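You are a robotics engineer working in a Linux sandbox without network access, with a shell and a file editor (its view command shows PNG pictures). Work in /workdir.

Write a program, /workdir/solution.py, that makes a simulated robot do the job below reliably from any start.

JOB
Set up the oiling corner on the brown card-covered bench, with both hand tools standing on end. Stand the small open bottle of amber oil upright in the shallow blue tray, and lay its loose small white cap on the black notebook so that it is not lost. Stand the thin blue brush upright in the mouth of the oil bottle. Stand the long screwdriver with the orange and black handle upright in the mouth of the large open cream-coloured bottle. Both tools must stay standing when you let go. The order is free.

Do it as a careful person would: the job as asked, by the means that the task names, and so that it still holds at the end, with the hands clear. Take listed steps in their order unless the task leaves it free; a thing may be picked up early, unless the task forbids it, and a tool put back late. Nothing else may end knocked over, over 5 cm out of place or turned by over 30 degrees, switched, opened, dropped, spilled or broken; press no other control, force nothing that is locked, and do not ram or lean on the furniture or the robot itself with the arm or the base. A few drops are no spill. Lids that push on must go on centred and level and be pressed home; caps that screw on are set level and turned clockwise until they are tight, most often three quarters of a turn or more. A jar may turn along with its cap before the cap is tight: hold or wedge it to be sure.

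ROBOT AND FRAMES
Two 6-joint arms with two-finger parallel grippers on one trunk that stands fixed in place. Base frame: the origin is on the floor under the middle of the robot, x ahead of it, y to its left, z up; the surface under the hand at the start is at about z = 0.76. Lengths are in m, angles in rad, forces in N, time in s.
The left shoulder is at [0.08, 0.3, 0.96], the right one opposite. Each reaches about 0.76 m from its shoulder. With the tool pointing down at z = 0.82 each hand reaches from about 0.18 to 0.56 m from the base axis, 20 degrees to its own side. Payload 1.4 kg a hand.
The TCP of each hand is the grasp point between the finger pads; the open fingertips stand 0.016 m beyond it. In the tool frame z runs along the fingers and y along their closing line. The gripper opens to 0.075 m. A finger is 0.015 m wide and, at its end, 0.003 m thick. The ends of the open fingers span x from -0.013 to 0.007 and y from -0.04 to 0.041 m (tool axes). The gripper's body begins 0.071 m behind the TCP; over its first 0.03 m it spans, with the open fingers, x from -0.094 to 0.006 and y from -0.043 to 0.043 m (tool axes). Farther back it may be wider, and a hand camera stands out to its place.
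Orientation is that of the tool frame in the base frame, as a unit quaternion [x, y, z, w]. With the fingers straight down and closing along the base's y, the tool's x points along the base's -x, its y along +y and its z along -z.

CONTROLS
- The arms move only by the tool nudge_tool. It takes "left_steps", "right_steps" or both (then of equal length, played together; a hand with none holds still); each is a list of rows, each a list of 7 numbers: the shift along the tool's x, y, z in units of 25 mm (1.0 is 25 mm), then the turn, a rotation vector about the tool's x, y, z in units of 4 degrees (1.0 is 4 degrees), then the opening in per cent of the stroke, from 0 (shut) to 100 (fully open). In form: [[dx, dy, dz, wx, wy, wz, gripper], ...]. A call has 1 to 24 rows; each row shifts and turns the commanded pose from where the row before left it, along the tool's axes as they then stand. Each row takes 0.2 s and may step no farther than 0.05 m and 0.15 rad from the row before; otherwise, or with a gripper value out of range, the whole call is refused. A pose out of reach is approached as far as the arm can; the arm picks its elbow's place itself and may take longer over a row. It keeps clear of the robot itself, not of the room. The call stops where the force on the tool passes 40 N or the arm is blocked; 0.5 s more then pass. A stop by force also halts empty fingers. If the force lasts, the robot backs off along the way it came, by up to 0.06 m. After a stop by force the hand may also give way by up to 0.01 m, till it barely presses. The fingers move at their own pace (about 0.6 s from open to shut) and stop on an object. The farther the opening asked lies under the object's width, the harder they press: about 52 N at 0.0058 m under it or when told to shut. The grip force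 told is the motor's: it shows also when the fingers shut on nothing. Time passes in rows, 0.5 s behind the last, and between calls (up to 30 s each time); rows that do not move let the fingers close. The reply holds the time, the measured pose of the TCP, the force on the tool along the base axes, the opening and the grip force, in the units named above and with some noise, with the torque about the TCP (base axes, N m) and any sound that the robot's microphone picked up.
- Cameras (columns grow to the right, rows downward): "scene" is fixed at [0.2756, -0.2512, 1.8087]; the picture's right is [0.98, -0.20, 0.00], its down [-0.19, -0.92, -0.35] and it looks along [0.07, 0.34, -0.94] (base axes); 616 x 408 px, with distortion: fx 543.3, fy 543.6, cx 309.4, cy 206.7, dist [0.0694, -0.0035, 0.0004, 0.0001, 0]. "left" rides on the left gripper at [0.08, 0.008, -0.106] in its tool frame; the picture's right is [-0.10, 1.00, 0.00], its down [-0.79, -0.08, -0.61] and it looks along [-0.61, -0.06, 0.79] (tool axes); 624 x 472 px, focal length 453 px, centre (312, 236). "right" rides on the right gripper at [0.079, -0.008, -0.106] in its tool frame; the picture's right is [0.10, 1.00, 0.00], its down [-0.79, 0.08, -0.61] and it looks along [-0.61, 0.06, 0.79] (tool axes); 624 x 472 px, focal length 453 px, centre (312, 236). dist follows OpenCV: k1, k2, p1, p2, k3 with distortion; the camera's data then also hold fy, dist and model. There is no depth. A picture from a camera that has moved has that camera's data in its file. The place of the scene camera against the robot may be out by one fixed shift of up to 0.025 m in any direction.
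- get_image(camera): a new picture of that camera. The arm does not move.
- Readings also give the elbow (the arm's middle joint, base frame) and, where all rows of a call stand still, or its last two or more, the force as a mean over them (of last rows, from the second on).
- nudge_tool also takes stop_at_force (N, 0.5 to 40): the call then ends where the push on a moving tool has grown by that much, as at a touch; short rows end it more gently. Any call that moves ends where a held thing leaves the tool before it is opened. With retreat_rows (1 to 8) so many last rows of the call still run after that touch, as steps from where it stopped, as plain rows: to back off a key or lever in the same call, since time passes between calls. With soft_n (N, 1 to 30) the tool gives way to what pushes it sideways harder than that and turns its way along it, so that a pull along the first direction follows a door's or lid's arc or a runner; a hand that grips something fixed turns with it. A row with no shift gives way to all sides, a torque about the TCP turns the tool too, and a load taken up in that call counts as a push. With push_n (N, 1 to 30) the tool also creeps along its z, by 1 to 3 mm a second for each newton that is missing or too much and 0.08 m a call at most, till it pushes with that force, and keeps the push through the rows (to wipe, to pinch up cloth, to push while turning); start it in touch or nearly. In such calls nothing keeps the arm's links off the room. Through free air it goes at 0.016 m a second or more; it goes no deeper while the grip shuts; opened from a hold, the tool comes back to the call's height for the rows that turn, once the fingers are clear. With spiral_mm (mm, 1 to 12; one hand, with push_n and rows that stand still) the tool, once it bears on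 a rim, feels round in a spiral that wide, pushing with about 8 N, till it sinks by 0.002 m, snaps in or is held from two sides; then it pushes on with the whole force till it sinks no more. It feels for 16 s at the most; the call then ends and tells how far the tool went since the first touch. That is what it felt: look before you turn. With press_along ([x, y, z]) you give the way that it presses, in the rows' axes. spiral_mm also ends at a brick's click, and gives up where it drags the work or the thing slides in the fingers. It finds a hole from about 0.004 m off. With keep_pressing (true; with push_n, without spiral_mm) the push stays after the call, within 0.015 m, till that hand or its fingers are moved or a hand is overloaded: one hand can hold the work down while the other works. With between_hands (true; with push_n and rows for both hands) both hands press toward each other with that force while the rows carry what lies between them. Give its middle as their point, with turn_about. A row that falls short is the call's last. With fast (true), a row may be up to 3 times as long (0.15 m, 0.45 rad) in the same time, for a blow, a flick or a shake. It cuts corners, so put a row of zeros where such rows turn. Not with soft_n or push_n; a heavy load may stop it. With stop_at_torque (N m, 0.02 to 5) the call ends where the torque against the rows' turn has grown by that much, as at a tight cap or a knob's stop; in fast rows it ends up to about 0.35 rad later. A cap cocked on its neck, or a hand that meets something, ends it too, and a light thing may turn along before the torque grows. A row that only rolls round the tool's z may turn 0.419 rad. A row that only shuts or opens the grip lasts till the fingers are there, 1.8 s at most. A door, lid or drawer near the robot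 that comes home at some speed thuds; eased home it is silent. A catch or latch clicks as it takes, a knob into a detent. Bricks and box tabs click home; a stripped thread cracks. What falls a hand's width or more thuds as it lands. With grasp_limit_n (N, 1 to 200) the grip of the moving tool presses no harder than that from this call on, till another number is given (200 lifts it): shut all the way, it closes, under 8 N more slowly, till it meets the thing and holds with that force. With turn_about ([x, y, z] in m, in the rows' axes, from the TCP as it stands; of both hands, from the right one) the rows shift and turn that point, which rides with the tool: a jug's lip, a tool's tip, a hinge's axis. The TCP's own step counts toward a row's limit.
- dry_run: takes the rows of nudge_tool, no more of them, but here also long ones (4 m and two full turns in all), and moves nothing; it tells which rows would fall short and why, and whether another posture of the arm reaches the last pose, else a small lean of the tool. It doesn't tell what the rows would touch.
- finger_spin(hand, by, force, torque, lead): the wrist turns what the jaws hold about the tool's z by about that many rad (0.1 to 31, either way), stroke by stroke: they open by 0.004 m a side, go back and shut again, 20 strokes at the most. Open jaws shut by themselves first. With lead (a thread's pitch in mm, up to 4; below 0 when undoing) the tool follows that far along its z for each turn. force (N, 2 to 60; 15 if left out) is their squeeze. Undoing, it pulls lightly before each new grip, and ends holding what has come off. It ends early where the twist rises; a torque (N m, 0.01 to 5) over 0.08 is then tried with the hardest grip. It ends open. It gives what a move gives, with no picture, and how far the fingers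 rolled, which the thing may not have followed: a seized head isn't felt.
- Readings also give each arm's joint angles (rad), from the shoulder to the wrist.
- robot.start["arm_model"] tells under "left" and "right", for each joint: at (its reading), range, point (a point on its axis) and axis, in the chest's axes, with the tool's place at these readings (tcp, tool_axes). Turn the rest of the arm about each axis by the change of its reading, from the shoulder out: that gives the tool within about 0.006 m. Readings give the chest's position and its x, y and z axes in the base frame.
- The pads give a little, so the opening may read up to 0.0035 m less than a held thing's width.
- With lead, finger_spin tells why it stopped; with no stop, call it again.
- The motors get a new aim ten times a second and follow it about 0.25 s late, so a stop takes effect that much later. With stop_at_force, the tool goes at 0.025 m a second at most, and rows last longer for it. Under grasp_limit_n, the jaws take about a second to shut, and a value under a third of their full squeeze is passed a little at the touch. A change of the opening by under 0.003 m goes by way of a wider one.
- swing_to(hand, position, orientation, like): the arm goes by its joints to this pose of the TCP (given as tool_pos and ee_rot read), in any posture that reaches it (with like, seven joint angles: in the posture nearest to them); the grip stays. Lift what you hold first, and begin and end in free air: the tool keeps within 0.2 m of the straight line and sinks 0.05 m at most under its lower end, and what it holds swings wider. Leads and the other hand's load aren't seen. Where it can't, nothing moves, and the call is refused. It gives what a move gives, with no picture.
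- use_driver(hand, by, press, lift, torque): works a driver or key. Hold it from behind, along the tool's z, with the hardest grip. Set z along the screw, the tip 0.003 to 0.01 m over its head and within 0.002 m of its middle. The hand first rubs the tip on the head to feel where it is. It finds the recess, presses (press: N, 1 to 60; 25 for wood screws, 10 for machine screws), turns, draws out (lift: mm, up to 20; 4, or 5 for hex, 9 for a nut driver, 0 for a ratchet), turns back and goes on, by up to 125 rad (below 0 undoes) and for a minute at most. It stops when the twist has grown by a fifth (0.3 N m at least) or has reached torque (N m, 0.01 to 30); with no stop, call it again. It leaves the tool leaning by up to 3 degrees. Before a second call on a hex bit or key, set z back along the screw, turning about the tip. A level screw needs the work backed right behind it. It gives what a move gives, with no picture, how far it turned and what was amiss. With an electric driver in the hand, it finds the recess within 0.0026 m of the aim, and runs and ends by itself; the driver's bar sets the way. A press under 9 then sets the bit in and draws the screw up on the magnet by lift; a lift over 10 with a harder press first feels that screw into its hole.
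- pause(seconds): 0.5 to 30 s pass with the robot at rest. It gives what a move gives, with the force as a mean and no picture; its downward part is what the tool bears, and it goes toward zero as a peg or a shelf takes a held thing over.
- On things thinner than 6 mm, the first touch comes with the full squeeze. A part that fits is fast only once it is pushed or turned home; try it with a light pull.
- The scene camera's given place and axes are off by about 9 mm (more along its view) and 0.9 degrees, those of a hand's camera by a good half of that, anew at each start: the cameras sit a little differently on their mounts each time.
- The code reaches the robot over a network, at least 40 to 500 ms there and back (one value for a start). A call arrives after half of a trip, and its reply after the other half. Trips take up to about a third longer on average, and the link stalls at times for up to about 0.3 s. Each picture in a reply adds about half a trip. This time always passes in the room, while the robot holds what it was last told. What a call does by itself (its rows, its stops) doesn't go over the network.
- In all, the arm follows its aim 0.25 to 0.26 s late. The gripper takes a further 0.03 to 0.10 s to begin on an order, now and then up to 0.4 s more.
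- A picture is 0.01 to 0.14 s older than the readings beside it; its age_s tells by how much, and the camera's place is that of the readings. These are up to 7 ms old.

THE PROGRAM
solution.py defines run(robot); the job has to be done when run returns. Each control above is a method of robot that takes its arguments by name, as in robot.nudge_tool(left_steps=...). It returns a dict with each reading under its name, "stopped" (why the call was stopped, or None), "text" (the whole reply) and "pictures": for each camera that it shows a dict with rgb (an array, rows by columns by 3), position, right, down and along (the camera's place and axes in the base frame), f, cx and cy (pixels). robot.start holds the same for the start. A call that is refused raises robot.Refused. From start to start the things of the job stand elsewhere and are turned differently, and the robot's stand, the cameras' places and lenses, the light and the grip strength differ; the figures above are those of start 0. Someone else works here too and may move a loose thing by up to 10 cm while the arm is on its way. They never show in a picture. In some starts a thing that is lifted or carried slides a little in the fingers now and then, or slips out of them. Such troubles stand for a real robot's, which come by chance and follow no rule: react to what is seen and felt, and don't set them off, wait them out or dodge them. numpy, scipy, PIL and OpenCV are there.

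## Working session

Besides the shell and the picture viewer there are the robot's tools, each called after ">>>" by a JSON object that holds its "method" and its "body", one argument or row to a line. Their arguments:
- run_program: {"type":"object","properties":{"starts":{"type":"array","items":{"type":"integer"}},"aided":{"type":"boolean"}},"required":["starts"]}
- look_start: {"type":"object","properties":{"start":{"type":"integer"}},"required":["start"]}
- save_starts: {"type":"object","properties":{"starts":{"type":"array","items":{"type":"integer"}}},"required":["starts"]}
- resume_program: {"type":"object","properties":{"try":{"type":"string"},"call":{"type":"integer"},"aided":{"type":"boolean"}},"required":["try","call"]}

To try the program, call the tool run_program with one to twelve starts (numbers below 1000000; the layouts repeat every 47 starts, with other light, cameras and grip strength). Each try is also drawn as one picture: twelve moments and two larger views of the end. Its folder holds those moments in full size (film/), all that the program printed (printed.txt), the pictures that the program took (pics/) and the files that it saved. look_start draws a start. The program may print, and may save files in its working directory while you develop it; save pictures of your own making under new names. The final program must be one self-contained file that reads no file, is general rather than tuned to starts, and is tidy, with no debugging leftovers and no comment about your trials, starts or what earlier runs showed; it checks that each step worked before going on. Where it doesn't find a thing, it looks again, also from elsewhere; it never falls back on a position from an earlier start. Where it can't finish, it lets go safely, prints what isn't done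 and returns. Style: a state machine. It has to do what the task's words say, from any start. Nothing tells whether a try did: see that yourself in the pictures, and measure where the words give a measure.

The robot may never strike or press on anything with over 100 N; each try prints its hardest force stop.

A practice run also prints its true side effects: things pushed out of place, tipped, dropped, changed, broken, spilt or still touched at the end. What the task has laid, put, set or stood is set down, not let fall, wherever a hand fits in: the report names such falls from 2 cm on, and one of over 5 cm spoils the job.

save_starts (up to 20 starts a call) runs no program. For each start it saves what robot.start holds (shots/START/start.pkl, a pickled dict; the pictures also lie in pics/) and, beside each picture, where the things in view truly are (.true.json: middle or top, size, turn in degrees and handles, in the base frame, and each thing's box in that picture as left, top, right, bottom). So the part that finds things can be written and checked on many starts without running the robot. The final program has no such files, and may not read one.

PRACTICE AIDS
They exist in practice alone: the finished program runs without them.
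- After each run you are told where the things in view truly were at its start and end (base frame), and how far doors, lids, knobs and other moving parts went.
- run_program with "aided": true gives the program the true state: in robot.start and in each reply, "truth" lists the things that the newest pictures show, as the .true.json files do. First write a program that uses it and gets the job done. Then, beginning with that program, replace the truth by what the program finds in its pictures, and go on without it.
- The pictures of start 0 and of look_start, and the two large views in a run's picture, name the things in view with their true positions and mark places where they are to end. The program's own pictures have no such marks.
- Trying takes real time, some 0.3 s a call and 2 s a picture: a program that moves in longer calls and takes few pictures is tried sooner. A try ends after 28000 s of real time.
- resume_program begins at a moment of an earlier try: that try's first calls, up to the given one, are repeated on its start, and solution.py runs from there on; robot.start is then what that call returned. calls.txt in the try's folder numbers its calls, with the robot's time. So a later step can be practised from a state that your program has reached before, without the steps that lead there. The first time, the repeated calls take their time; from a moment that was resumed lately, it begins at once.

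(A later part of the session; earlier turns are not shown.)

```bash
cd /workdir && cat src/c_vision.py src/d_world.py
```

```text
# ------------------------------------------------------------------ vision

def ramp(value, low, high):
    """0 at low, 1 at high."""
    return np.clip((value - low) / (high - low), 0, 1)


def sample(image, pixels):
    """The image's values at pixels of any shape."""
    flat = np.clip(pixels, -9, 9999).astype(np.float32).reshape(-1, 2)
    rows = np.concatenate([flat, np.zeros((-len(flat) % 512 or 512, 2), np.float32)]).reshape(-1, 512, 2)
    values = cv2.remap(image, rows, None, cv2.INTER_LINEAR, borderMode=cv2.BORDER_REPLICATE)
    return values.reshape((-1,) + image.shape[2:])[:len(flat)].reshape(pixels.shape[:-1] + image.shape[2:])


def camera_of(picture):
    u, _, v = np.linalg.svd(np.stack([picture["right"], picture["down"], picture["along"]], 1))
    return Pose(picture["position"], u @ v)


class View:
    """One picture, freed of distortion, with maps of how far each pixel has each tone."""

    def __init__(self, picture, camera):
        self.camera, self.focal = camera, picture["f"]
        self.lens = np.array([[picture["f"], 0, picture["cx"] - 0.5],
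                              [0, picture.get("fy", picture["f"]), picture["cy"] - 0.5], [0, 0, 1]])
        image = np.asarray(picture["rgb"], np.float32)
        inside = np.ones(image.shape[:2], np.float32)
        if "dist" in picture:
            image, inside = (cv2.undistort(i, self.lens, np.array(picture["dist"], float)) for i in (image, inside))
        self.open = cv2.erode((inside > 0.99).astype(np.float32), np.ones((5, 5)), borderValue=0)
        self.image = cv2.GaussianBlur(image, (0, 0), 0.7)
        self.log = np.log(self.image + 10)
        light = self.log.mean(2)
        self.tones = {"brighter": light / 0.3, "darker": -light / 0.3}
        self.hidden = lambda points: np.zeros(len(points), bool)

    def project(self, points):
        local = self.camera.to_local(points) @ self.lens.T
        return local[..., :2] / np.maximum(local[..., 2:], 1e-3)

    def pixel_size(self, point):
        return max(self.camera.to_local(point[None])[0, 2], 0.03) / self.focal

    def cover(self, points):
        """Leave out what lies behind a convex body."""
        ahead = points[self.camera.to_local(points)[:, 2] > 0.01]
        if len(ahead) > 2:
            cv2.fillConvexPoly(self.open, cv2.convexHull(self.project(ahead).round().astype(np.int32)), 0)

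    def judge_tones(self, earlier):
        """Make the tone maps, judged against the bench card's colour, and return that colour."""
        x, y = np.meshgrid(np.arange(0.2, 0.7, 0.005), np.arange(-0.35, 0.3, 0.005))
        pixels = self.project(np.c_[x.ravel(), y.ravel(), np.full(x.size, BENCH)])
        colours = sample(self.log, pixels)[sample(self.open, pixels) > 0.5]
        warm = colours[(np.abs(np.diff(colours) + 0.23) < 0.2).all(1) & (colours[:, 1] > np.log(55))]
        card = np.log([180.0, 153.0, 128.0]) if earlier is None else earlier
        if len(warm) > 150:
            colour = np.median(warm, 0)
            card = colour if earlier is None else (colour + card + (colour - card).mean()) / 2
        red, green, blue = np.moveaxis(self.log - card.astype(np.float32), -1, 0)
        light, a, b = (red + green + blue) / 3, green - red, blue - green
        self.tones.update(
            slate=ramp(a + b, 0.2, 0.5) * ramp(light, -0.9, -0.6) * ramp(a + b, 1.5, 1.2),
            blue=ramp(a + b, 0.3, 0.8) * ramp(light, -1.1, -0.8),
            black=ramp(light, -0.2, -0.5) * ramp(a, -0.15, 0),
            white=np.maximum(ramp(a + b, 0.12, 0.24) * ramp(light, -0.25, 0), ramp(light, 0.2, 0.4)),
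            grey=ramp(a + b, 0.02, 0.17) * ramp(a + b, 0.5, 0.35),
            cream=ramp(a, 0.03, 0.09) * ramp(light, -0.5, -0.25) * ramp(b, 0.14, 0.07),
            amber=ramp(b, -0.06, -0.2) * ramp(a, -0.2, -0.1) * ramp(light, 0.25, 0.05),
            orange=ramp(a, -0.06, -0.18) * ramp(b, -0.03, -0.1) * ramp(a, -0.8, -0.6),
            red=ramp(a, -0.4, -0.8))
        self.tones["handle"] = np.minimum(self.tones["orange"] + ramp(light, -0.4, -0.8) * ramp(a, -0.15, 0), 1)
        return card

    def contrast(self, tone, inner, outer):
        """About 1 where an outline of this tone passes between the inner and the outer pixel."""
        if tone.startswith("all "):
            return sample(self.tones[tone[4:]], (inner + outer) / 2)
        if tone == "other":
            return norm(sample(self.log, inner) - sample(self.log, outer)) / 0.4
        if tone == "line":
            sides = [sample(self.tones["brighter"], p + (p - other) / 4) for p, other in ((inner, outer), (outer, inner))]
            return 1.5 * (sample(self.tones["brighter"], (inner + outer) / 2) - 0.7 * np.maximum(*sides)
                          - 0.3 * np.minimum(*sides))
        return sample(self.tones[tone], inner) - sample(self.tones[tone], outer)

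    def contours(self, kind, pose, share=1.0):
        """For each outline: tone, grain, unhidden points along it in the thing's frame, their normals in the picture."""
        for points, tone, count, grain in kind.outlines:
            placed = pose.to_world(points)
            pixels, depth = self.project(placed), np.maximum(self.camera.to_local(placed)[:, 2], 1e-3)
            first = cv2.convexHull(pixels.astype(np.float32), returnPoints=False)[:, 0]
            second = np.roll(first, -1)
            sides = pixels[second] - pixels[first]
            ends = np.r_[0, np.cumsum(norm(sides) + 1e-9)]
            places = (np.arange(int(count * share)) + 0.5) / int(count * share) * ends[-1]
            k = np.searchsorted(ends, places) - 1
            first, second, t = first[k], second[k], (places - ends[k]) / np.diff(ends)[k]
            t = (t * depth[first] / (t * depth[first] + (1 - t) * depth[second]))[:, None]
            edge = points[first] * (1 - t) + points[second] * t
            keep = (edge[:, 2] > kind.front) & ~self.hidden(pose.to_world(edge))
            yield tone, max(grain, 1.4 * self.pixel_size(pose.p)), edge[keep], unit(sides[k, ::-1] * [1, -1])[keep]

    def scores(self, kind, pose, shifts, share=1.0):
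        """How well a thing matches at each shift of a pose (about 0 to 1), and how much of it is in sight."""
        moves = (shifts @ self.camera.r @ self.lens.T).astype(np.float32)[:, None]
        total = seen = 0
        for tone, grain, edge, normals in self.contours(kind, pose, share):
            local, across = self.camera.to_local(pose.to_world(edge)), np.c_[normals, np.zeros(len(edge))] * grain
            inner, outer = (((local + side * across) @ self.lens.T).astype(np.float32) + moves for side in (-1, 1))
            inner, outer = (p[..., :2] / np.maximum(p[..., 2:], 1e-3) for p in (inner, outer))
            shown = sample(self.open, outer) * sample(self.open, inner)
            total = total + (np.clip(self.contrast(tone, inner, outer), -0.5, 1) * shown).sum(1)
            seen = seen + shown.sum(1)
        whole = share * sum(outline[2] for outline in kind.outlines)
        return total / np.maximum(seen, 0.45 * whole), seen / whole

    def search(self, kind, pose, reach, swing, axes=np.eye(3), allowed=None):
        """The best match within reach along the first two axes and within swing about the third: score, pose."""
        size = self.pixel_size(pose.p)
        step = max(kind.grain, 1.4 * size)
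        a, b = np.meshgrid(*(np.arange(-(r // step), r // step + 1) * step for r in np.broadcast_to(reach, 2)))
        shifts = np.c_[a.ravel(), b.ravel()] @ axes[:, :2].T
        if allowed is not None:
            shifts = shifts[allowed(pose.p + shifts)]
        if len(shifts) > 4000:
            points, tone = kind.outlines[0][:2]
            window = np.ones((2 * min(int((kind.hollow + step) / size), 100) + 1,) * 2)
            near = cv2.dilate(self.tones[tone.replace("all ", "")] * self.open, window)
            near = sample(near, self.project(pose.to_world(points.mean(0)[None] * UP) + shifts))
            shifts = shifts[near > 0.4] if tone.replace("all ", "") not in ("darker", "brighter") else shifts
        turn = 2 * step / kind.radius
        turns = min(swing, kind.period / 2 + turn / 2 * (kind.period > 0)) // turn
        rough = []
        for angle in np.arange(-turns, turns + 1) * turn if len(shifts) else []:
            turned = pose.moved(np.r_[0, 0, 0, axes[:, 2] * angle])
            scores = self.scores(kind, turned, shifts, 0.4 if len(shifts) > 300 else 1.0)[0]
            rough += [(scores[k], turned.shifted(shifts[k])) for k in np.argsort(-scores)[:3]]
        close = np.array([[i, j, 0] for i in range(-2, 3) for j in range(-2, 3)]) @ axes.T * step / 2
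        best = (0.0, pose)
        for _, match in sorted(rough, key=lambda item: -item[0])[:8]:
            scores = self.scores(kind, match, close)[0]
            best = max(best, (float(scores.max()), match.shifted(close[scores.argmax()])), key=lambda item: item[0])
        return best

    def edges(self, kind, pose, reach):
        """Points of the outlines, their normals, and the pixels where they are seen, within reach grains."""
        found = []
        for tone, grain, edge, normals in self.contours(kind, pose):
            if tone.startswith("all ") or not len(edge):
                continue
            wide = grain / self.pixel_size(pose.p)
            far = max(reach * wide, 2.0)
            steps, normal = np.arange(-far - 0.5, far + 0.75, 0.5), normals[:, None]
            pixels = self.project(pose.to_world(edge))[:, None] + steps[:, None] * normal
            wide = wide if tone == "line" else min(wide, 3.0)
            fits = self.contrast(tone, pixels - wide * normal, pixels + wide * normal)
            sharp = fits if tone == "line" else norm(sample(self.image, pixels + 0.75 * normal)
                                                     - sample(self.image, pixels - 0.75 * normal))
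            sharp = cv2.GaussianBlur(sharp.astype(np.float32), (0, 1), wide * 0.6 if tone == "line" else 0.5)
            peak = (sharp[:, 1:-1] >= sharp[:, :-2]) & (sharp[:, 1:-1] > sharp[:, 2:]) & (fits[:, 1:-1] > 0.2)
            strength = peak * (sharp * np.minimum(fits, 0.7) * np.exp(-0.5 * (steps / far) ** 2))[:, 1:-1]
            i, k = np.arange(len(edge)), strength.argmax(1) + 1
            before, at, after = sharp[i, k - 1], sharp[i, k], sharp[i, k + 1]
            fine = 0.25 * (before - after) / np.minimum(before - 2 * at + after, -1e-9)
            keep = (strength.max(1) > 0) & (sample(self.open, pixels[i, k]) > 0.99)
            found.append((edge[keep], normals[keep], (pixels[i, k] + fine[:, None] * normals)[keep]))
        return [np.concatenate(part) for part in zip(*found)] if found else [np.zeros((0, n)) for n in (3, 2, 2)]


# ------------------------------------------------------- what is known so far

ROBOT_BLOCKS = [(Pose([0.06, 0, 0]), 0.24, 0.82, 0.0, 0.843, 0.893), (Pose(), 0.06, 0.06, 0.03, 0.0, 2.0)]
ON_BENCH = np.array([0.02, 0.02, 0.001, 0.006, 0.006, 0.4])
LYING = np.array([0.02, 0.02, 0.003, 0.04, 0.04, 0.4])
IN_HAND = np.array([0.004, 0.004, 0.004, 0.05, 0.05, 0.05])
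SLACK = np.radians([0.15, 0.15, 0.2, 0.25, 0.25, 0.3])
TOOLS = ("brush", "screwdriver")
JOB_THINGS = ("tray", "notebook", "glue", "oil", "cap") + TOOLS


def reading_pose(readings, hand):
    return Pose(readings[hand + "_tool_pos"], Rotation.from_quat(readings[hand + "_ee_rot"]).as_matrix())


class Obstacles:
    """Upright prisms and balls."""

    def __init__(self, blocks, balls):
        self.blocks, self.balls = blocks, np.vstack([NO_BALLS] + balls).astype(np.float32)

    def distance(self, points):
        """From each point to the nearest obstacle; below 0 inside one."""
        x, y, z = np.ascontiguousarray(np.moveaxis(points, -1, 0), np.float32)
        nearest = np.ones(x.shape, np.float32)
        for pose, length, width, corner, bottom, top in self.blocks:
            dx, dy, yaw = x - float(pose.p[0]), y - float(pose.p[1]), np.arctan2(pose.r[1, 0], pose.r[0, 0])
            c, s = float(np.cos(yaw)), float(np.sin(yaw))
            a, b = np.abs(c * dx + s * dy) - (length / 2 - corner), np.abs(c * dy - s * dx) - (width / 2 - corner)
            level = np.sqrt(np.maximum(a, 0) ** 2 + np.maximum(b, 0) ** 2) + np.minimum(np.maximum(a, b), 0) - corner
            high = np.maximum(z - float(top), float(bottom) - z)
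            outside = np.sqrt(np.maximum(level, 0) ** 2 + np.maximum(high, 0) ** 2)
            nearest = np.minimum(nearest, outside + np.minimum(np.maximum(level, high), 0))
        for bx, by, bz, radius in self.balls:
            nearest = np.minimum(nearest, np.sqrt((x - bx) ** 2 + (y - by) ** 2 + (z - bz) ** 2) - radius)
        return nearest

    def hide(self, eye, points):
        """Whether the line of sight from each eye to each point is blocked."""
        way = eye[..., None, :] - points
        reach = np.minimum(norm(way) - 0.03, 0.4)[..., None] * np.linspace(0.02, 1, 26)
        return self.distance(points[..., None, :] + reach[..., None] * unit(way)[..., None, :]).min(-1) < 0


class World:
    """A Kalman filter over the things' poses and the errors of the arms and cameras, fed with outlines."""

    def __init__(self, start):
        self.state, self.index, self.spread = {}, {}, np.zeros((0, 0))
        self.kinds, self.cards, self.mounts, self.held, self.carried = {}, {}, {}, {}, set()
        self.q, self.width, self.depth = {}, {}, 0.0
        self.put("scene", camera_of(start["pictures"]["scene"]), [0.012] * 6)
        for hand in SIDE:
            self.mounts[hand] = reading_pose(start, hand).inverse() @ camera_of(start["pictures"][hand])
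            self.put(hand + " mount", self.mounts[hand], [0.005] * 3 + [0.007] * 3)
            self.put(hand + " joints", np.zeros(6), [0.015, 0.02, 0.03, 0.035, 0.035, 0.035])
            self.put(hand + " slack", np.zeros(6), SLACK)
            self.put(hand + " foot", np.zeros(3), [0.005] * 3)
            # Over the bench the joints' errors show in the hand's attitude, but hardly in its position.
            self.q[hand] = backward(hand, Pose([0.4, 0.3 * SIDE[hand], 0.885], spin(1, np.pi)))
            foot, joints, mix = self.index[hand + " foot"], self.index[hand + " joints"], np.eye(len(self.spread))
            mix[np.ix_(foot, joints)] = -self.rates(hand + " fingers", self.state)[:3, joints]
            self.spread = mix @ self.spread @ mix.T
        self.follow(start)

    def __getitem__(self, name):
        return self.state[name]

    def put(self, name, value, spread):
        """Set one part of the state and forget what was known of it."""
        if name not in self.index:
            self.index[name] = len(self.spread) + np.arange(len(spread))
            self.spread = np.pad(self.spread, (0, len(spread)))
        k = self.index[name]
        self.state[name] = value
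        self.spread[k, :] = self.spread[:, k] = 0
        self.spread[k, k] = np.square(spread)

    def free(self, name):
        """Whether a thing is held or is a tool on end, so that it may be anywhere in height and tilt."""
< truncated 38 characters >t None or name in TOOLS and name in self.kinds and self[name].r[2, 0] < -0.7

    def place(self, name, pose, scale=1.0):
        self.kinds.setdefault(name, KINDS[name])
        self.state[name] = pose
        if name in JOB_THINGS and not self.free(name):
            self.depth = max(self.depth, pose.p[0] + 0.095)
        self.put(name, pose, (IN_HAND if self.free(name) else LYING if name in TOOLS else ON_BENCH) * scale)

    def stand(self, name, pose):
        """Expect a tool on end in its bottle, where only the end of the brush shows."""
        self.kinds[name] = BRUSH_END_ONLY if name == "brush" else KINDS[name]
        self.place(name, pose, 1.5)

    def forget(self, name):
        self.kinds.pop(name, None)

    def imagine(self, name, pose, scale=1.0):
        """A copy of the world with one thing elsewhere."""
        trial = copy.copy(self)
        trial.state, trial.spread = dict(self.state), self.spread.copy()
        trial.place(name, pose, scale)
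        return trial

    def floor_at(self, point, name):
        """The height of what a thing would rest on here."""
        for support, height in (("notebook", NOTEBOOK_TOP), ("tray", TRAY_FLOOR)):
            if support in self.kinds and name in ("cap", "oil") + TOOLS and self.inside(support, point[None])[0]:
                return BENCH + height
        return BENCH

    def inside(self, name, points, margin=0.0):
        """Whether points lie over a thing, at least margin from its edge."""
        half = np.array(self.kinds[name].blocks[0][:2]) / 2 - margin
        return (np.abs(self[name].to_local(points)[..., :2]) < half).all(-1)

    # ---- the arms

    def follow(self, readings):
        """Take over new readings; held things go along with the hands."""
        for hand in SIDE:
            self.q[hand], self.width[hand] = backward(hand, reading_pose(readings, hand)), readings[hand + "_width"]
        for hand, (name, grip) in self.held.items():
            pose = self.tcp(hand) @ grip
            if norm(pose.p - self[name].p) > 0.001:
                self.carried.add(name)
            self.state[name] = pose

    def holder(self, name):
        return next((hand for hand, (held, _) in self.held.items() if held == name), None)

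    def take(self, hand, name, grip):
        """Note a thing as held. A tool is round, so its z may be taken to point back along the fingers."""
        if name in TOOLS:
            side = unit(np.cross(-UP, grip.r[:, 0]))
            grip = Pose(grip.p, np.c_[grip.r[:, 0], side, np.cross(grip.r[:, 0], side)])
        self.held[hand], self.kinds[name] = (name, grip), KINDS[name]
        self.place(name, self.tcp(hand) @ grip)

    def tcp(self, hand, q=None, state=None):
        """Where the hand truly is at joint readings q."""
        state, q = state or self.state, self.q[hand] if q is None else q
        return forward(hand, q + state[hand + " joints"] + state[hand + " slack"])[0].shifted(state[hand + " foot"])

    def joints_for(self, hand, tcp):
        return backward(hand, tcp.shifted(-self[hand + " foot"])) - self[hand + " joints"] - self[hand + " slack"]

    def load_balls(self, name, grip):
        balls = self.kinds[name].balls
        return np.c_[grip.to_world(balls[:, :3]), balls[:, 3]]

    def tool_balls(self, hand):
        load = self.load_balls(*self.held[hand]) if hand in self.held else NO_BALLS
        return np.vstack([hand_balls(self.width[hand]), load])

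    def arm_balls(self, hand, q, tool_balls):
        middles, radii = arm_balls(hand, q + self[hand + " joints"] + self[hand + " slack"], tool_balls)
        return middles + self[hand + " foot"], radii

    def obstacles(self, without=(), arms=(), reserved=NO_BALLS):
        """What the arms must keep clear of. They stay out of the unknown room behind the things of the job."""
        blocks, balls = ROBOT_BLOCKS + [(Pose([max(self.depth, 0.62) + 0.5, 0, 0]), 1.0, 3.0, 0.0, 0.0, 2.0)], [reserved]
        for name, kind in self.kinds.items():
            pose = self[name]
            if name in without or self.holder(name) not in (None,) + tuple(arms):
                continue
            if kind.blocks and self.holder(name) is None:
                blocks += [(pose, length, width, corner, 0.0, pose.p[2] + top) for length, width, corner, top in kind.blocks]
            else:
                balls.append(self.load_balls(name, pose))
        for hand in arms:
            balls.append(np.column_stack(self.arm_balls(hand, self.q[hand], hand_balls(self.width[hand]))))
        return Obstacles(blocks, balls)

    # ---- the filter

    def pose_of(self, part, state):
        """The pose of a thing, a camera or a pair of fingers."""
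        hand, _, what = part.partition(" ")
        if hand not in SIDE:
            return state[part]
        return self.tcp(hand, state=state) if what == "fingers" else self.tcp(hand, state=state) @ state[hand + " mount"]

    def rates(self, part, state):
        """How a part's pose changes with the state."""
        rates, hand = np.zeros((6, len(self.spread))), part.partition(" ")[0]
        if hand not in SIDE:
            rates[:, self.index[part]] = np.eye(6)
            return rates
        pose, tcp = self.pose_of(part, state), self.tcp(hand, state=state)
        turned = self.tcp(hand, self.q[hand] + 1e-4 * np.eye(6), state) @ (tcp.inverse() @ pose)
        by_joint = np.c_[turned.p - pose.p, Rotation.from_matrix(turned.r @ pose.r.T).as_rotvec()].T / 1e-4
        rates[:, self.index[hand + " joints"]] = rates[:, self.index[hand + " slack"]] = by_joint
        rates[:3, self.index[hand + " foot"]] = np.eye(3)
        if part == hand:
            rates[:, self.index[hand + " mount"]] = np.kron(np.eye(2), tcp.r)
        return rates

    def doubt(self, camera, part):
        """Standard deviation of a part's position as seen from a camera."""
        lever = self.pose_of(part, self.state).p - self.pose_of(camera, self.state).p
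        own, seen = self.rates(camera, self.state), self.rates(part, self.state)
        rates = seen[:3] - own[:3] - np.cross(own[3:].T, lever).T
        return np.sqrt(np.linalg.eigvalsh(rates @ self.spread @ rates.T).max())

    def solve(self, camera, view, edges):
        """The likeliest state given the edges, its covariance, and how surprising it is."""
        state, step, eye = self.state, np.zeros(len(self.spread)), np.eye(len(self.spread))
        for leniency in (300, 100, 8, 3, 2, 2):
            eyepose, own = self.pose_of(camera, state), self.rates(camera, state)
            rows, misses = [], []
            for part, (points, normals, pixels) in edges.items():
                pose = self.pose_of(part, state)
                placed = pose.to_world(points)
                local = eyepose.to_local(placed)
                depth = np.maximum(local[:, 2:], 0.02)
                miss = ((local @ view.lens.T)[:, :2] / depth - pixels) * normals
                pull = np.c_[normals, -(normals * local[:, :2] / depth).sum(1)] * view.focal / depth @ eyepose.r.T
                row = (np.c_[pull, np.cross(placed - pose.p, pull)] @ self.rates(part, state)
                       - np.c_[pull, np.cross(placed - eyepose.p, pull)] @ own)
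                noise = np.hypot(0.5, self.kinds.get(part, FINGERS).rough * view.focal / depth[:, 0])
                weight = np.sqrt(0.2 / (noise ** 2 + (miss.sum(1) / leniency) ** 2))
                rows.append(row * weight[:, None])
                misses.append(miss.sum(1) * weight)
            rows, misses = np.vstack(rows), np.concatenate(misses)
            spread = np.linalg.solve(eye + self.spread @ rows.T @ rows, self.spread)
            wanted = rows @ step - misses
            step = spread @ rows.T @ wanted
            state = {name: value.moved(step[self.index[name]]) if isinstance(value, Pose)
                     else value + step[self.index[name]] for name, value in self.state.items()}
        return state, (spread + spread.T) / 2, step @ rows.T @ (wanted - rows @ step)

    def view(self, camera, picture):
        """Prepare a picture; a hand's picture also brings that arm's newest pose."""
        if camera in SIDE:
            self.q[camera] = backward(camera, camera_of(picture) @ self.mounts[camera].inverse())
            self.put(camera + " slack", np.zeros(6), SLACK)
        for hand, (name, grip) in self.held.items():
            if hand == camera or name in self.carried:
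                self.place(name, self.tcp(hand) @ grip)
        self.carried.clear()
        view = View(picture, self.pose_of(camera, self.state))
        if camera in SIDE and self.width[camera] > STROKE - 0.002 and self.doubt(camera, camera + " fingers") > 0.0008:
            reach = 3.5 * self.doubt(camera, camera + " fingers")
            score, pose = view.search(FINGERS, self.tcp(camera), reach, 0, view.camera.r)
            if score > FINGERS.sure:
                self.absorb(camera, view, {camera + " fingers": pose})
        for hull in gripper_hulls(self.width[camera]) if camera in SIDE else []:
            view.cover(self.tcp(camera).to_world(hull))
        for hand in SIDE if camera == "scene" else []:
            for middle, radius in zip(*self.arm_balls(hand, self.q[hand], self.tool_balls(hand))):
                view.cover(middle + discs((0, 2 * radius + 0.01)))
        self.cards[camera] = view.judge_tones(self.cards.get(camera))
        return view

    def sight(self, camera, view, name):
        """Let the view know what may hide a thing."""
        others = self.obstacles([name], [hand for hand in SIDE if camera in SIDE and hand != camera])
        view.hidden = lambda points: others.hide(view.camera.p, points)

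    def unclaimed(self, name, points):
        """Whether a thing could lie at these points, given the others."""
        free = (points[:, 0] > 0.15) & (points[:, 0] < 0.82) & (np.abs(points[:, 1]) < 0.45)
        if name not in JOB_THINGS:
            near = [norm(points - self[other].p) < 0.3 for other in JOB_THINGS if other in self.kinds]
            free &= np.any(near, 0)
        for other, kind in self.kinds.items():
            bears = other in ("notebook", "tray") and name in ("cap", "oil") + TOOLS
            if other != name and kind.blocks and not bears and self.holder(other) is None:
                free &= ~self.inside(other, points, 0.005)
        return free

    def seek(self, view, name, anywhere):
        """Search a picture for a thing lying on the bench, near where it was or anywhere."""
        kind, hidden = KINDS[name], view.hidden
        middle = np.array([0.5, 0, 0]) if anywhere else self[name].p
        view.hidden = lambda points: np.zeros(len(points), bool)
        _, pose = view.search(kind, Pose([middle[0], middle[1], BENCH + kind.rest]), (0.35, 0.45) if anywhere else 0.13,
                              np.pi, allowed=lambda points: self.unclaimed(name, points))
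        view.hidden = hidden
        return view.search(kind, pose.shifted(UP * (self.floor_at(pose.p, name) - BENCH)), 0.01, 0.1)

    def match(self, camera, view, name):
        """Search a picture for a thing near where it should be: score, pose, and the share of it in sight."""
        kind, pose = self.kinds[name], self[name]
        if view.camera.to_local(pose.to_world(kind.points))[:, 2].min() < 0.03:
            return 0.0, pose, 0.0
        shown = view.scores(kind, pose, np.zeros((1, 3)))[1][0]
        if shown < 0.2:
            return 0.0, pose, shown
        reach = min(3 * self.doubt(camera, name) + 0.008, 0.08)
        if self.free(name):
            way = unit(pose.p - view.camera.p)
            across = unit(np.cross(view.camera.r[:, 1], way))
            return view.search(kind, pose, reach + 0.008, 0.3, np.c_[across, np.cross(way, across), way]) + (shown,)
        swing = np.pi if name == "brush" else 0.5 if name == "glue" else 0.15
        return view.search(kind, pose, reach, swing) + (shown,)

    def absorb(self, camera, view, matches):
        """Update the state with matched outlines. A thing that disagrees with the rest has been moved."""
        def edges_at(poses, reach):
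            found = {}
            for part, pose in poses.items():
                if part in self.kinds:
                    self.sight(camera, view, part)
                found[part] = view.edges(self.kinds.get(part, FINGERS), pose, reach)
            return {part: edges for part, edges in found.items() if len(edges[0]) >= 8}

        def loosened(name):
            trial = self.imagine(name, matches[name], 3 if self.free(name) else 1)
            return trial.solve(camera, view, edges)[2], name, trial

        edges = edges_at(matches, 1.5)
        if not edges:
            return
        state, _, surprise = self.solve(camera, view, edges)
        while surprise > 25 and set(edges) <= set(self.kinds):
            less, _, trial = min(map(loosened, edges), key=lambda item: item[0])
            if less > surprise - 10:
                break
            self.state, self.spread = trial.state, trial.spread
            state, _, surprise = self.solve(camera, view, edges)
        view.camera = self.pose_of(camera, state)
        edges = edges_at({part: self.pose_of(part, state) for part in edges}, 0.6)
        if edges and surprise < 60:
            self.state, self.spread, _ = self.solve(camera, view, edges)
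        view.camera = self.pose_of(camera, self.state)

    def observe(self, camera, picture, missing=()):
        """Learn from a picture, in which the missing things are sought everywhere; returns the things seen."""
        view, matches, self.report = self.view(camera, picture), {}, {}
        for name in KINDS:
            self.sight(camera, view, name)
            if name in missing:
                score, pose = self.seek(view, name, True)
                moved, shown = score > KINDS[name].sure, 1
            elif name in self.kinds:
                score, pose, shown = self.match(camera, view, name)
                moved = False
                if score < self.kinds[name].sure and shown > 0.7 and not self.free(name) and name in JOB_THINGS:
                    other_score, other_pose = self.seek(view, name, False)
                    if other_score > max(KINDS[name].sure + 0.05, score + 0.25):
                        score, pose, moved = other_score, other_pose, True
            else:
                continue
            self.report[name] = (score, shown, moved)
            if moved:
                self.kinds[name] = KINDS[name]
                self.place(name, pose)
            if score > self.kinds.get(name, KINDS[name]).sure:
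                matches[name] = pose
        self.absorb(camera, view, matches)
        self.last_view = view
        for hand, (name, grip) in list(self.held.items()):
            if name not in matches:
                self.state[name] = self.tcp(hand) @ grip
            self.held[hand] = (name, self.tcp(hand).inverse() @ self[name])
        return set(matches)
```

```bash
cd /workdir && cat src/e_planning.py src/f_motion.py
```

```text
# ---------------------------------------------------------------- planning

AZIMUTHS = np.radians(np.arange(0, 360, 7.5))
FINGER_CORNERS = np.array([[0.0072, 0, 0.016], [-0.004, 0, 0.016], [-0.0296, 0, -0.012]])
PINCH = np.array([-0.001, 0, 0.008])
APPROACH = 0.06
EASY = 1.1
BRUSH_DROP = 0.006
NOSE_DOWN = spin(1, np.pi / 2)

# Where the fingertips go on each thing (along its axis, and for a tool how far past it), its width there,
# the opening to come with, the squeeze, and how little that hold is liked.
Hold = collections.namedtuple("Hold", "along past width opening squeeze dislike")
HOLDS = {
    "cap": [Hold(0.003, 0, 0.028, 0.056, 20, 0)],
    "oil": [Hold(0.036, 0, 0.052, STROKE, 30, 0), Hold(0.085, 0, 0.022, 0.05, 30, 0.3)],
    "glue": [Hold(0.149, 0, 0.039, 0.066, 50, 0)],
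    "brush": [Hold(BRUSH_END + 0.011, 0.0045, 0.009, 0.034, 200, 0)],
    "screwdriver": [Hold(-0.05, 0.0125, 0.032, 0.058, 200, 0)],
}

# Moving a thing to a goal: the hand takes it with grip number choice of that hold, coming from the side of away.
Move = collections.namedtuple("Move", "merit hand name hold choice away goal end")


def other(hand):
    return "left" if hand == "right" else "right"


def grips(name, pose, hold):
    """TCP poses that hold a thing, and how little each is liked."""
    if name in TOOLS:
        axis, standing = pose.r[:, 0], pose.r[2, 0] < -0.7
        across = unit(np.cross(np.cross(axis, [1, 0, 0] if standing else -UP), axis))
        roll, slant, sign = (a.ravel()[:, None] for a in np.meshgrid(
            AZIMUTHS[::2] if standing else [0, -0.15, 0.15], np.radians(np.arange(45, 116, 5)), [1, -1]))
        inward = across * np.cos(roll) + np.cross(axis, across) * np.sin(roll)
        z, x = axis * np.cos(slant) + inward * np.sin(slant), sign * (axis * np.sin(slant) - inward * np.cos(slant))
        r, point = np.stack([x, np.cross(z, x), z], -1), pose.p + axis * hold.along
        dislike = (2 * np.abs(roll) * (not standing) + 0.25 * np.abs(slant - 1.4))[:, 0]
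    else:
        azimuth, tilt = (a.ravel() for a in np.meshgrid(AZIMUTHS, np.radians(np.arange(-60, 91, 10))))
        r, point, inward = spin(2, azimuth) @ spin(1, np.pi - tilt), pose.p + UP * hold.along, -UP[None]
        dislike = 0.15 * np.abs(tilt - 0.3)
    deepest = (Pose(np.zeros(3), r).to_world(FINGER_CORNERS - PINCH) * inward[:, None]).sum(-1).max(-1)
    return Pose(point - r @ PINCH + inward * (hold.past - deepest)[:, None], r), dislike + hold.dislike


def turned_all_round(points, r):
    return Pose(np.repeat(points, len(AZIMUTHS), 0), np.tile(spin(2, AZIMUTHS) @ r, (len(points), 1, 1)))


def straightened(name, r):
    """The nearest attitude in which a thing stands upright, a tool with its tip down."""
    own = -r[:, 0] if name in TOOLS else r[:, 2]
    about = np.cross(own, UP)
    return Rotation.from_rotvec(unit(about) * np.arctan2(norm(about), own @ UP)).as_matrix() @ r


class Goal:
    """Where a thing may be let go: poses relative to its support, and from how high it is lowered there."""

    def __init__(self, support, poses, drop, dislike=0.0, on_end=False):
        self.support, self.poses, self.drop, self.dislike, self.on_end = support, poses, drop, dislike, on_end

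    def placed(self, world):
        return self.poses if self.support is None else world[self.support] @ self.poses


def goal_in(support, spots, height, r, drop):
    poses = turned_all_round(np.c_[spots, np.full(len(spots), height)], r)
    return Goal(support, poses, drop, 8 * norm(poses.p[:, :2]), r is NOSE_DOWN)


GOALS = {
    "cap": goal_in("notebook", [(0, 0), (0.03, 0), (-0.03, 0), (0, 0.05), (0, -0.05)], NOTEBOOK_TOP, np.eye(3), 0.035),
    "oil": goal_in("tray", [(0, 0), (0.015, 0), (-0.015, 0)], TRAY_FLOOR, np.eye(3), 0.035),
    "brush": goal_in("oil", [(0, 0)], 0.004 + BRUSH_DROP + BRUSH_TIP, NOSE_DOWN, OIL_MOUTH + 0.008),
    "screwdriver": goal_in("glue", [(0, 0)], GLUE_MOUTH - 0.002, NOSE_DOWN, DRIVER_TIP + 0.02),
}


class Planner:
    """Finds grips, places, viewpoints and routes for one hand, in the world as it is known now."""

    def __init__(self, world, hand, reserved=NO_BALLS):
        self.world, self.hand, self.reserved = world, hand, reserved
        self.random = np.random.default_rng(len(world.cards) + int(1e4 * norm(world.q[hand])))

    def obstacles(self, without=()):
        return self.world.obstacles(without, [other(self.hand)], self.reserved)

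    def gap(self, q, balls, obstacles, close=False):
        """The arm's least distance from anything. In close work the fingers need less, and may touch the bench."""
        middles, radii = self.world.arm_balls(self.hand, q, balls)
        heights = middles[..., 2] - BENCH
        heights[..., :TIP_BALLS * close] = 1
        gaps = np.minimum(obstacles.distance(middles), heights) - radii
        gaps[..., :ALL_FINGER_BALLS * close] *= 2.5
        return gaps.min(-1)

    def ease(self, tcps, ways, opening, obstacles):
        """How freely the hand moves from each TCP pose along its way: up to 1, below 0 if it can't."""
        ease, ways = np.ones(len(tcps.p)), np.broadcast_to(ways, tcps.p.shape)
        for share in np.linspace(0, 1, 2 + int(norm(ways).max(initial=0) / 0.035)):
            k = np.flatnonzero(ease > 0)
            q = self.world.joints_for(self.hand, tcps[k].shifted(share * ways[k]))
            ease[k] = np.minimum(ease[k], (joint_room(q) - 0.03) / 0.15)
            k, q = k[ease[k] > 0], q[ease[k] > 0]
            ease[k] = np.minimum(ease[k], (self.gap(q, hand_balls(opening), obstacles, True) - 0.003) / 0.015)
        return ease

    def way_out(self, tcps, opening, obstacles, upward):
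        """The easier of the ways between each TCP pose and free air: its ease, and the way."""
        ways = APPROACH * np.array([unit(UP * share - tcps.r[..., 2] * (1 - share)) for share in upward])
        eases = np.array([self.ease(tcps, way, opening, obstacles) - 0.02 * k for k, way in enumerate(ways)])
        return eases.max(0), ways[eases.argmax(0), np.arange(len(tcps.p))]

    def ease_of_placing(self, name, hold, tcps, goal):
        obstacles = self.obstacles([name])
        ease = self.ease(tcps, UP * goal.drop, hold.width, obstacles)
        k = np.flatnonzero(ease > 0)
        ease[k] = np.minimum(ease[k], self.way_back(name, hold, tcps[k], goal)[0])
        return ease

    def way_back(self, name, hold, tcps, goal):
        upward = (0, 0.3) if name == "screwdriver" and goal.on_end else (0, 0.5, 1)
        return self.way_out(tcps, hold.opening, self.obstacles([name]), upward)

    def moves(self, name, goal):
        """The ways to take a thing such that it can be let go at the goal."""
        pose, found = self.world[name], []
        for hold in HOLDS[name]:
            tcps, dislike = grips(name, pose, hold)
            ease, aways = self.way_out(tcps, hold.opening, self.obstacles(), (0, 0.5, 1))
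            ease = np.minimum(ease, self.ease(tcps, UP * self.lift(name), hold.width, self.obstacles([name])))
            for k in np.argsort(dislike - ease)[:60]:
                if ease[k] > 0:
                    merits = self.merits(name, hold, tcps[k].inverse() @ pose, goal, tcps[k], ease[k]) - dislike[k]
                    if merits.max() > -np.inf:
                        found.append(Move(merits.max(), self.hand, name, hold, k, aways[k], goal, merits.argmax()))
        return found

    def grip_pose(self, move):
        return grips(move.name, self.world[move.name], move.hold)[0][move.choice]

    def route_to_take(self, move):
        q = self.world.joints_for(self.hand, self.grip_pose(move).shifted(move.away))
        return self.free_route(q, hand_balls(move.hold.opening))

    def has_routes(self, move):
        pose = self.world[move.name]
        grip, lifted = self.grip_pose(move).inverse() @ pose, pose.shifted(UP * self.lift(move.name))
        return self.route_to_take(move) is not None and self.carrying_route(move, grip, lifted) is not None

    def merits(self, name, hold, grip, goal, origin, limit=1.0):
        """How good each pose of the goal is for a hand with this grip that comes from the origin."""
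        tcps = goal.placed(self.world) @ grip.inverse()
        ease = self.ease_of_placing(name, hold, tcps, goal)
        travel = norm(self.world.joints_for(self.hand, tcps) - self.world.joints_for(self.hand, origin))
        merits = 1.5 * np.minimum(ease, limit) + 0.25 * (ease + limit) - 0.06 * travel - goal.dislike
        return np.where(ease > 0, merits, -np.inf)

    def lift(self, name):
        """How far a thing is raised straight up before it is carried off."""
        return GOALS[name].drop if self.world.free(name) and name in TOOLS else 0.04 if name in TOOLS else 0.025

    def route(self, start, end, balls, obstacles, joints=lambda way: way, scale=0.35, low=0.0):
        """Joint angles along a clear way between two points of some space, bent through two more; or None."""
        def joints_along(vias, count):
            corners = np.concatenate([np.broadcast_to(start, vias[..., :1, :].shape), vias,
                                      np.broadcast_to(end, vias[..., :1, :].shape)], -2)
            at = np.linspace(0, 3, 3 * count + 1)
            return joints(np.array([np.interp(at, range(4), row) for row in np.eye(4)]).T @ corners)

        def cost(vias):
            q = joints_along(vias, 9)
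            steps, gaps = norm(np.diff(q, axis=-2)), self.gap(q, balls, obstacles)
            faults = 40 * ramp(gaps, 0.03, -0.17) + 400 * np.maximum(least - gaps, 0) + 30 * np.maximum(0.1 - joint_room(q), 0)
            faults += low * (forward(self.hand, q)[0].p[..., 2] - BENCH)
            return (steps * (1 + faults[..., 1:] + faults[..., :-1]) + 3 * steps ** 2).sum(-1)

        ends = joints(np.array([start, end]))
        least = min(self.gap(ends, balls, obstacles).min() - 0.003, 0.012)
        straight = start + (end - start) * np.array([[1 / 3], [2 / 3]])
        for boldness in (0.0, 1.0, 2.0, 1.0):
            best, spread = straight[None], np.full(straight.shape, boldness) * scale
            for _ in range(9 if boldness else 0):
                tried = np.vstack([best, best.mean(0) + spread * self.random.standard_normal((90,) + straight.shape)])
                best = tried[np.argsort(cost(tried))[:10]]
                spread = 0.8 * best.std(0) + 0.25 * spread
            q = joints_along(best[0], 30)
            gaps = self.gap(q, balls, obstacles)
            roomy = boldness or gaps.min() > min(gaps[0], gaps[-1], 0.03) - 0.001 and np.median(gaps) > 0.025
            if (roomy and gaps.min() > least - 0.002 and joint_room(q).min() > min(joint_room(ends).min(), 0.04) - 0.01
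                    and norm(np.diff(q, axis=0)).max() < 0.2):
                return q
        return None

    def free_route(self, end, balls):
        return self.route(self.world.q[self.hand], end, balls, self.obstacles())

    def carrying_route(self, move, grip, start):
        """A low route for a held thing from a pose to above the move's end; a bottle stays upright."""
        balls = np.vstack([hand_balls(move.hold.width), self.world.load_balls(move.name, grip)])
        obstacles, end = self.obstacles([move.name]), move.goal.placed(self.world)[move.end].shifted(UP * move.goal.drop)
        if move.name not in ("oil", "glue"):
            ends = (self.world.joints_for(self.hand, pose @ grip.inverse()) for pose in (start, end))
            return self.route(*ends, balls, obstacles, low=2.0)

        def joints(way):
            return self.world.joints_for(self.hand, Pose(way[..., :3], spin(2, way[..., 3]) @ start.r) @ grip.inverse())

        return self.route(np.r_[start.p, 0], np.r_[end.p, start.step_to(end)[5]], balls, obstacles, joints,
                          np.array([0.05, 0.05, 0.04, 0.3]), low=6.0)

    def viewpoints(self, points, elevations, earlier=(), without=()):
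        """Joint angles from which the hand's camera sees the points, best first, unlike the earlier (q, way) views."""
        count, middle, uniform = 20000, points.mean(0), self.random.uniform
        azimuth, elevation, distance = uniform(0, 2 * np.pi, count), uniform(*elevations, count), uniform(0.14, 0.4, count)
        r = spin(2, azimuth) @ spin(1, np.pi / 2 + elevation)
        aside = spin(2, uniform(0, 2 * np.pi, count)) @ spin(1, uniform(-0.1, 0.1, count)) @ spin(0, uniform(-0.28, 0, count))
        cameras = Pose(middle - r[..., 2] * distance[:, None], r @ aside)
        q = self.world.joints_for(self.hand, cameras @ self.world[self.hand + " mount"].inverse())
        local = cameras.to_local(points)
        u, v = np.abs(local[..., 0] / local[..., 2]), local[..., 1] / local[..., 2]
        in_sight = (v > -0.45) & ((u < 0.58) & (v < -0.18) | (u < 0.17) & (v < 0.33))
        k = np.flatnonzero((joint_room(q) > 0.08) & in_sight.all(-1))[:1200]
        gaps = self.gap(q[k], hand_balls(STROKE), self.obstacles())
        k, gaps = k[gaps > 0.03], gaps[gaps > 0.03]
        hidden = self.world.obstacles(without, [other(self.hand)]).hide(cameras.p[k], points).mean(-1)
        merit = 5 * np.minimum(gaps, 0.06) - 4 * hidden - 3 * distance[k] - 0.1 * norm(q[k] - self.world.q[self.hand])
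        if earlier:
            merit += np.min([1.5 * np.minimum(norm(r[k, :, 2] - way), 0.9) + 0.3 * np.minimum(norm(q[k] - old), 2)
                             for old, way in earlier], 0)
        return [(merit[i], self.hand, q[k[i]], r[k[i], :, 2]) for i in np.argsort(-merit)[:4]]


def best_move(world, name, goal, least=-np.inf):
    """The best move of a thing by either hand for which there are routes, or None."""
    moves = sorted((move for hand in SIDE for move in Planner(world, hand).moves(name, goal)), key=lambda m: -m.merit)
    tried = [move for move in moves[:3] + moves[3:24:4] if move.merit > least]
    return next((move for move in tried if Planner(world, move.hand).has_routes(move)), None)


def free_spots(world, name, points, attitudes, room):
    """Those poses on the bench, of these points and attitudes, at which a thing has so much room around it."""
    poses = Pose(np.repeat(points, len(attitudes), 0), np.tile(attitudes, (len(points), 1, 1)))
    poses.p[:, 2] = BENCH + KINDS[name].rest
    balls = KINDS[name].balls
    gaps = (world.obstacles([name]).distance(poses.to_world(balls[:, :3])) - balls[:, 3]).min(-1)
    return poses[gaps > room]


def spare_places(world, name, bench):
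    """Poses in which a thing can be put aside within the convex outline that is known to be bench, nearest first."""
    x, y = np.meshgrid(np.arange(0.2, 0.75, 0.03), np.arange(-0.4, 0.4, 0.03))
    poses = free_spots(world, name, np.c_[x.ravel(), y.ravel(), 0 * x.ravel()], spin(2, AZIMUTHS[::3]), 0.015)
    ends = poses.to_world(KINDS[name].balls[[0, -1], :3])[..., :2]
    poses = poses[np.array([min(cv2.pointPolygonTest(bench, tuple(end), True) for end in pair) > 0 for pair in ends], bool)]
    return poses[np.argsort(norm(poses.p - world[name].p))[:600]]


def preparing_move(world, name, least, bench, glue_home):
    """A move after which a thing's own move has more than that merit: the tool is laid another way, or the cream
    bottle, unless a tool stands in it, is shifted by so little that it is still in its place."""
    options, best = [], None
    if name in TOOLS and not world.free(name):
        poses = spare_places(world, name, bench)
        options += [(name, poses[k]) for k in np.random.default_rng(0).permutation(min(len(poses.p), 150))[:24]]
    if name != "cap" and glue_home is not None and not world.free("screwdriver"):
        shifts = 0.038 * spin(2, AZIMUTHS[::4])[..., 0]
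        poses = free_spots(world, "glue", glue_home.p + shifts, glue_home.r[None], 0.006)
        options += [("glue", poses[k]) for k in range(len(poses.p))]
    for helper, pose in options:
        then = best_move(world.imagine(helper, pose), name, GOALS[name], least)
        first = then and best_move(world, helper, Goal(None, pose[None], 0.025), least)
        if first:
            best, least = first, min(first.merit, then.merit)
            if least > EASY + 0.3:
                break
    return best

# ------------------------------------------------------------------ motion

LAG = np.radians([0.15, 0.45, 0.35, 0.25, 0.3, 0.2])


class Trouble(Exception):
    """A step did not work."""


class Arms:
    """Moves the arms along joint paths, allowing for their friction, and checks that they get there."""

    def __init__(self, robot, world):
        self.robot, self.world = robot, world
        self.aim = dict(world.q)
        self.heading = {hand: np.zeros(6) for hand in SIDE}
        self.opening = {hand: STROKE for hand in SIDE}

    def nudge(self, hand, steps, **options):
        rows = np.c_[steps, np.full(len(steps), 100 * self.opening[hand] / STROKE)]
        try:
            reply = self.robot.nudge_tool(**{hand + "_steps": rows.tolist()}, **options)
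        except self.robot.Refused as refusal:
            raise Trouble(f"a move was refused: {refusal}") from None
        self.world.follow(reply)
        if reply["stopped"]:
            self.start_afresh(hand)
            raise Trouble(f"the {hand} arm stopped: {reply['stopped']}")

    def start_afresh(self, hand):
        self.aim[hand], self.heading[hand] = self.world.q[hand], np.zeros(6)

    def grip(self, hand, opening, squeeze=200):
        if opening != self.opening[hand]:
            self.opening[hand] = opening
            self.nudge(hand, np.zeros((1 if opening else 4, 6)), grasp_limit_n=squeeze)

    def travel(self, hand, path, pace=None):
        """Follow a path of joint readings, at so many metres a row."""
        pace = pace or (0.018 if hand in self.world.held else 0.035)
        path = np.vstack([self.world.q[hand], path])
        tcp, joint_steps = forward(hand, path)[0], np.abs(np.diff(path, axis=0))
        turns = Rotation.from_matrix((tcp[:-1].inverse() @ tcp[1:]).r).magnitude()
        rows = np.max([norm(np.diff(tcp.p, axis=0)), 0.3 * turns, 0.3 * joint_steps.max(1)], 0) / pace
        rows = np.r_[0, np.cumsum(rows + 1e-9)]
        speed = np.r_[0.4, np.ones(int(rows[-1])), 0.4] if rows[-1] > 1 else np.ones(1)
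        points = np.array([np.interp(rows[-1] * np.cumsum(speed) / speed.sum(), rows, joint) for joint in path.T]).T
        offset, before = self.aim[hand] - path[0] - LAG * self.heading[hand], path[0]
        for part in np.array_split(points, -(-len(points) // 24)):
            aims = [self.aim[hand]]
            for point in part:
                self.heading[hand] = np.where(np.abs(point - before) > 0.0007, np.sign(point - before), self.heading[hand])
                aims.append(point + offset + LAG * self.heading[hand])
                before = point
            tcp, self.aim[hand] = forward(hand, np.array(aims))[0], aims[-1]
            steps = tcp[:-1].inverse() @ tcp[1:]
            self.nudge(hand, np.c_[steps.p / 0.025, Rotation.from_matrix(steps.r).as_rotvec() / np.radians(4)])
            miss = forward(hand, self.world.q[hand])[0].step_to(forward(hand, before)[0])
            if norm(miss[:3]) > 0.025 or norm(miss[3:]) > 0.12:
                raise Trouble(f"the {hand} arm did not get where it was sent")

    def glide(self, hand, tcp, pace=0.012):
        """Move the TCP straight to a pose."""
        now = self.world.tcp(hand)
        step = now.step_to(tcp)
        path = np.array([self.world.joints_for(hand, now.moved(step * share)) for share in np.linspace(0.1, 1, 10)])
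        if joint_room(path).min() < min(joint_room(self.world.q[hand]), 0) - 0.03:
            raise Trouble(f"the {hand} hand can't go there")
        self.travel(hand, path, pace)

    def miss(self, hand, tcp):
        step = self.world.tcp(hand).step_to(tcp)
        return max(norm(step[:3]), 0.1 * norm(step[3:]))

    def strain(self, hand):
        """How far the commanded TCP lies from the measured one."""
        return norm(forward(hand, self.aim[hand])[0].p - forward(hand, self.world.q[hand])[0].p)

    def settle(self, hand, tcp, tolerance, tries=6):
        """Glide to a pose and correct what is left, but without pushing against something in the way."""
        for k in range(tries):
            if self.miss(hand, tcp) < tolerance or k and self.strain(hand) > 0.016:
                break
            self.glide(hand, tcp)
        return self.miss(hand, tcp)
```

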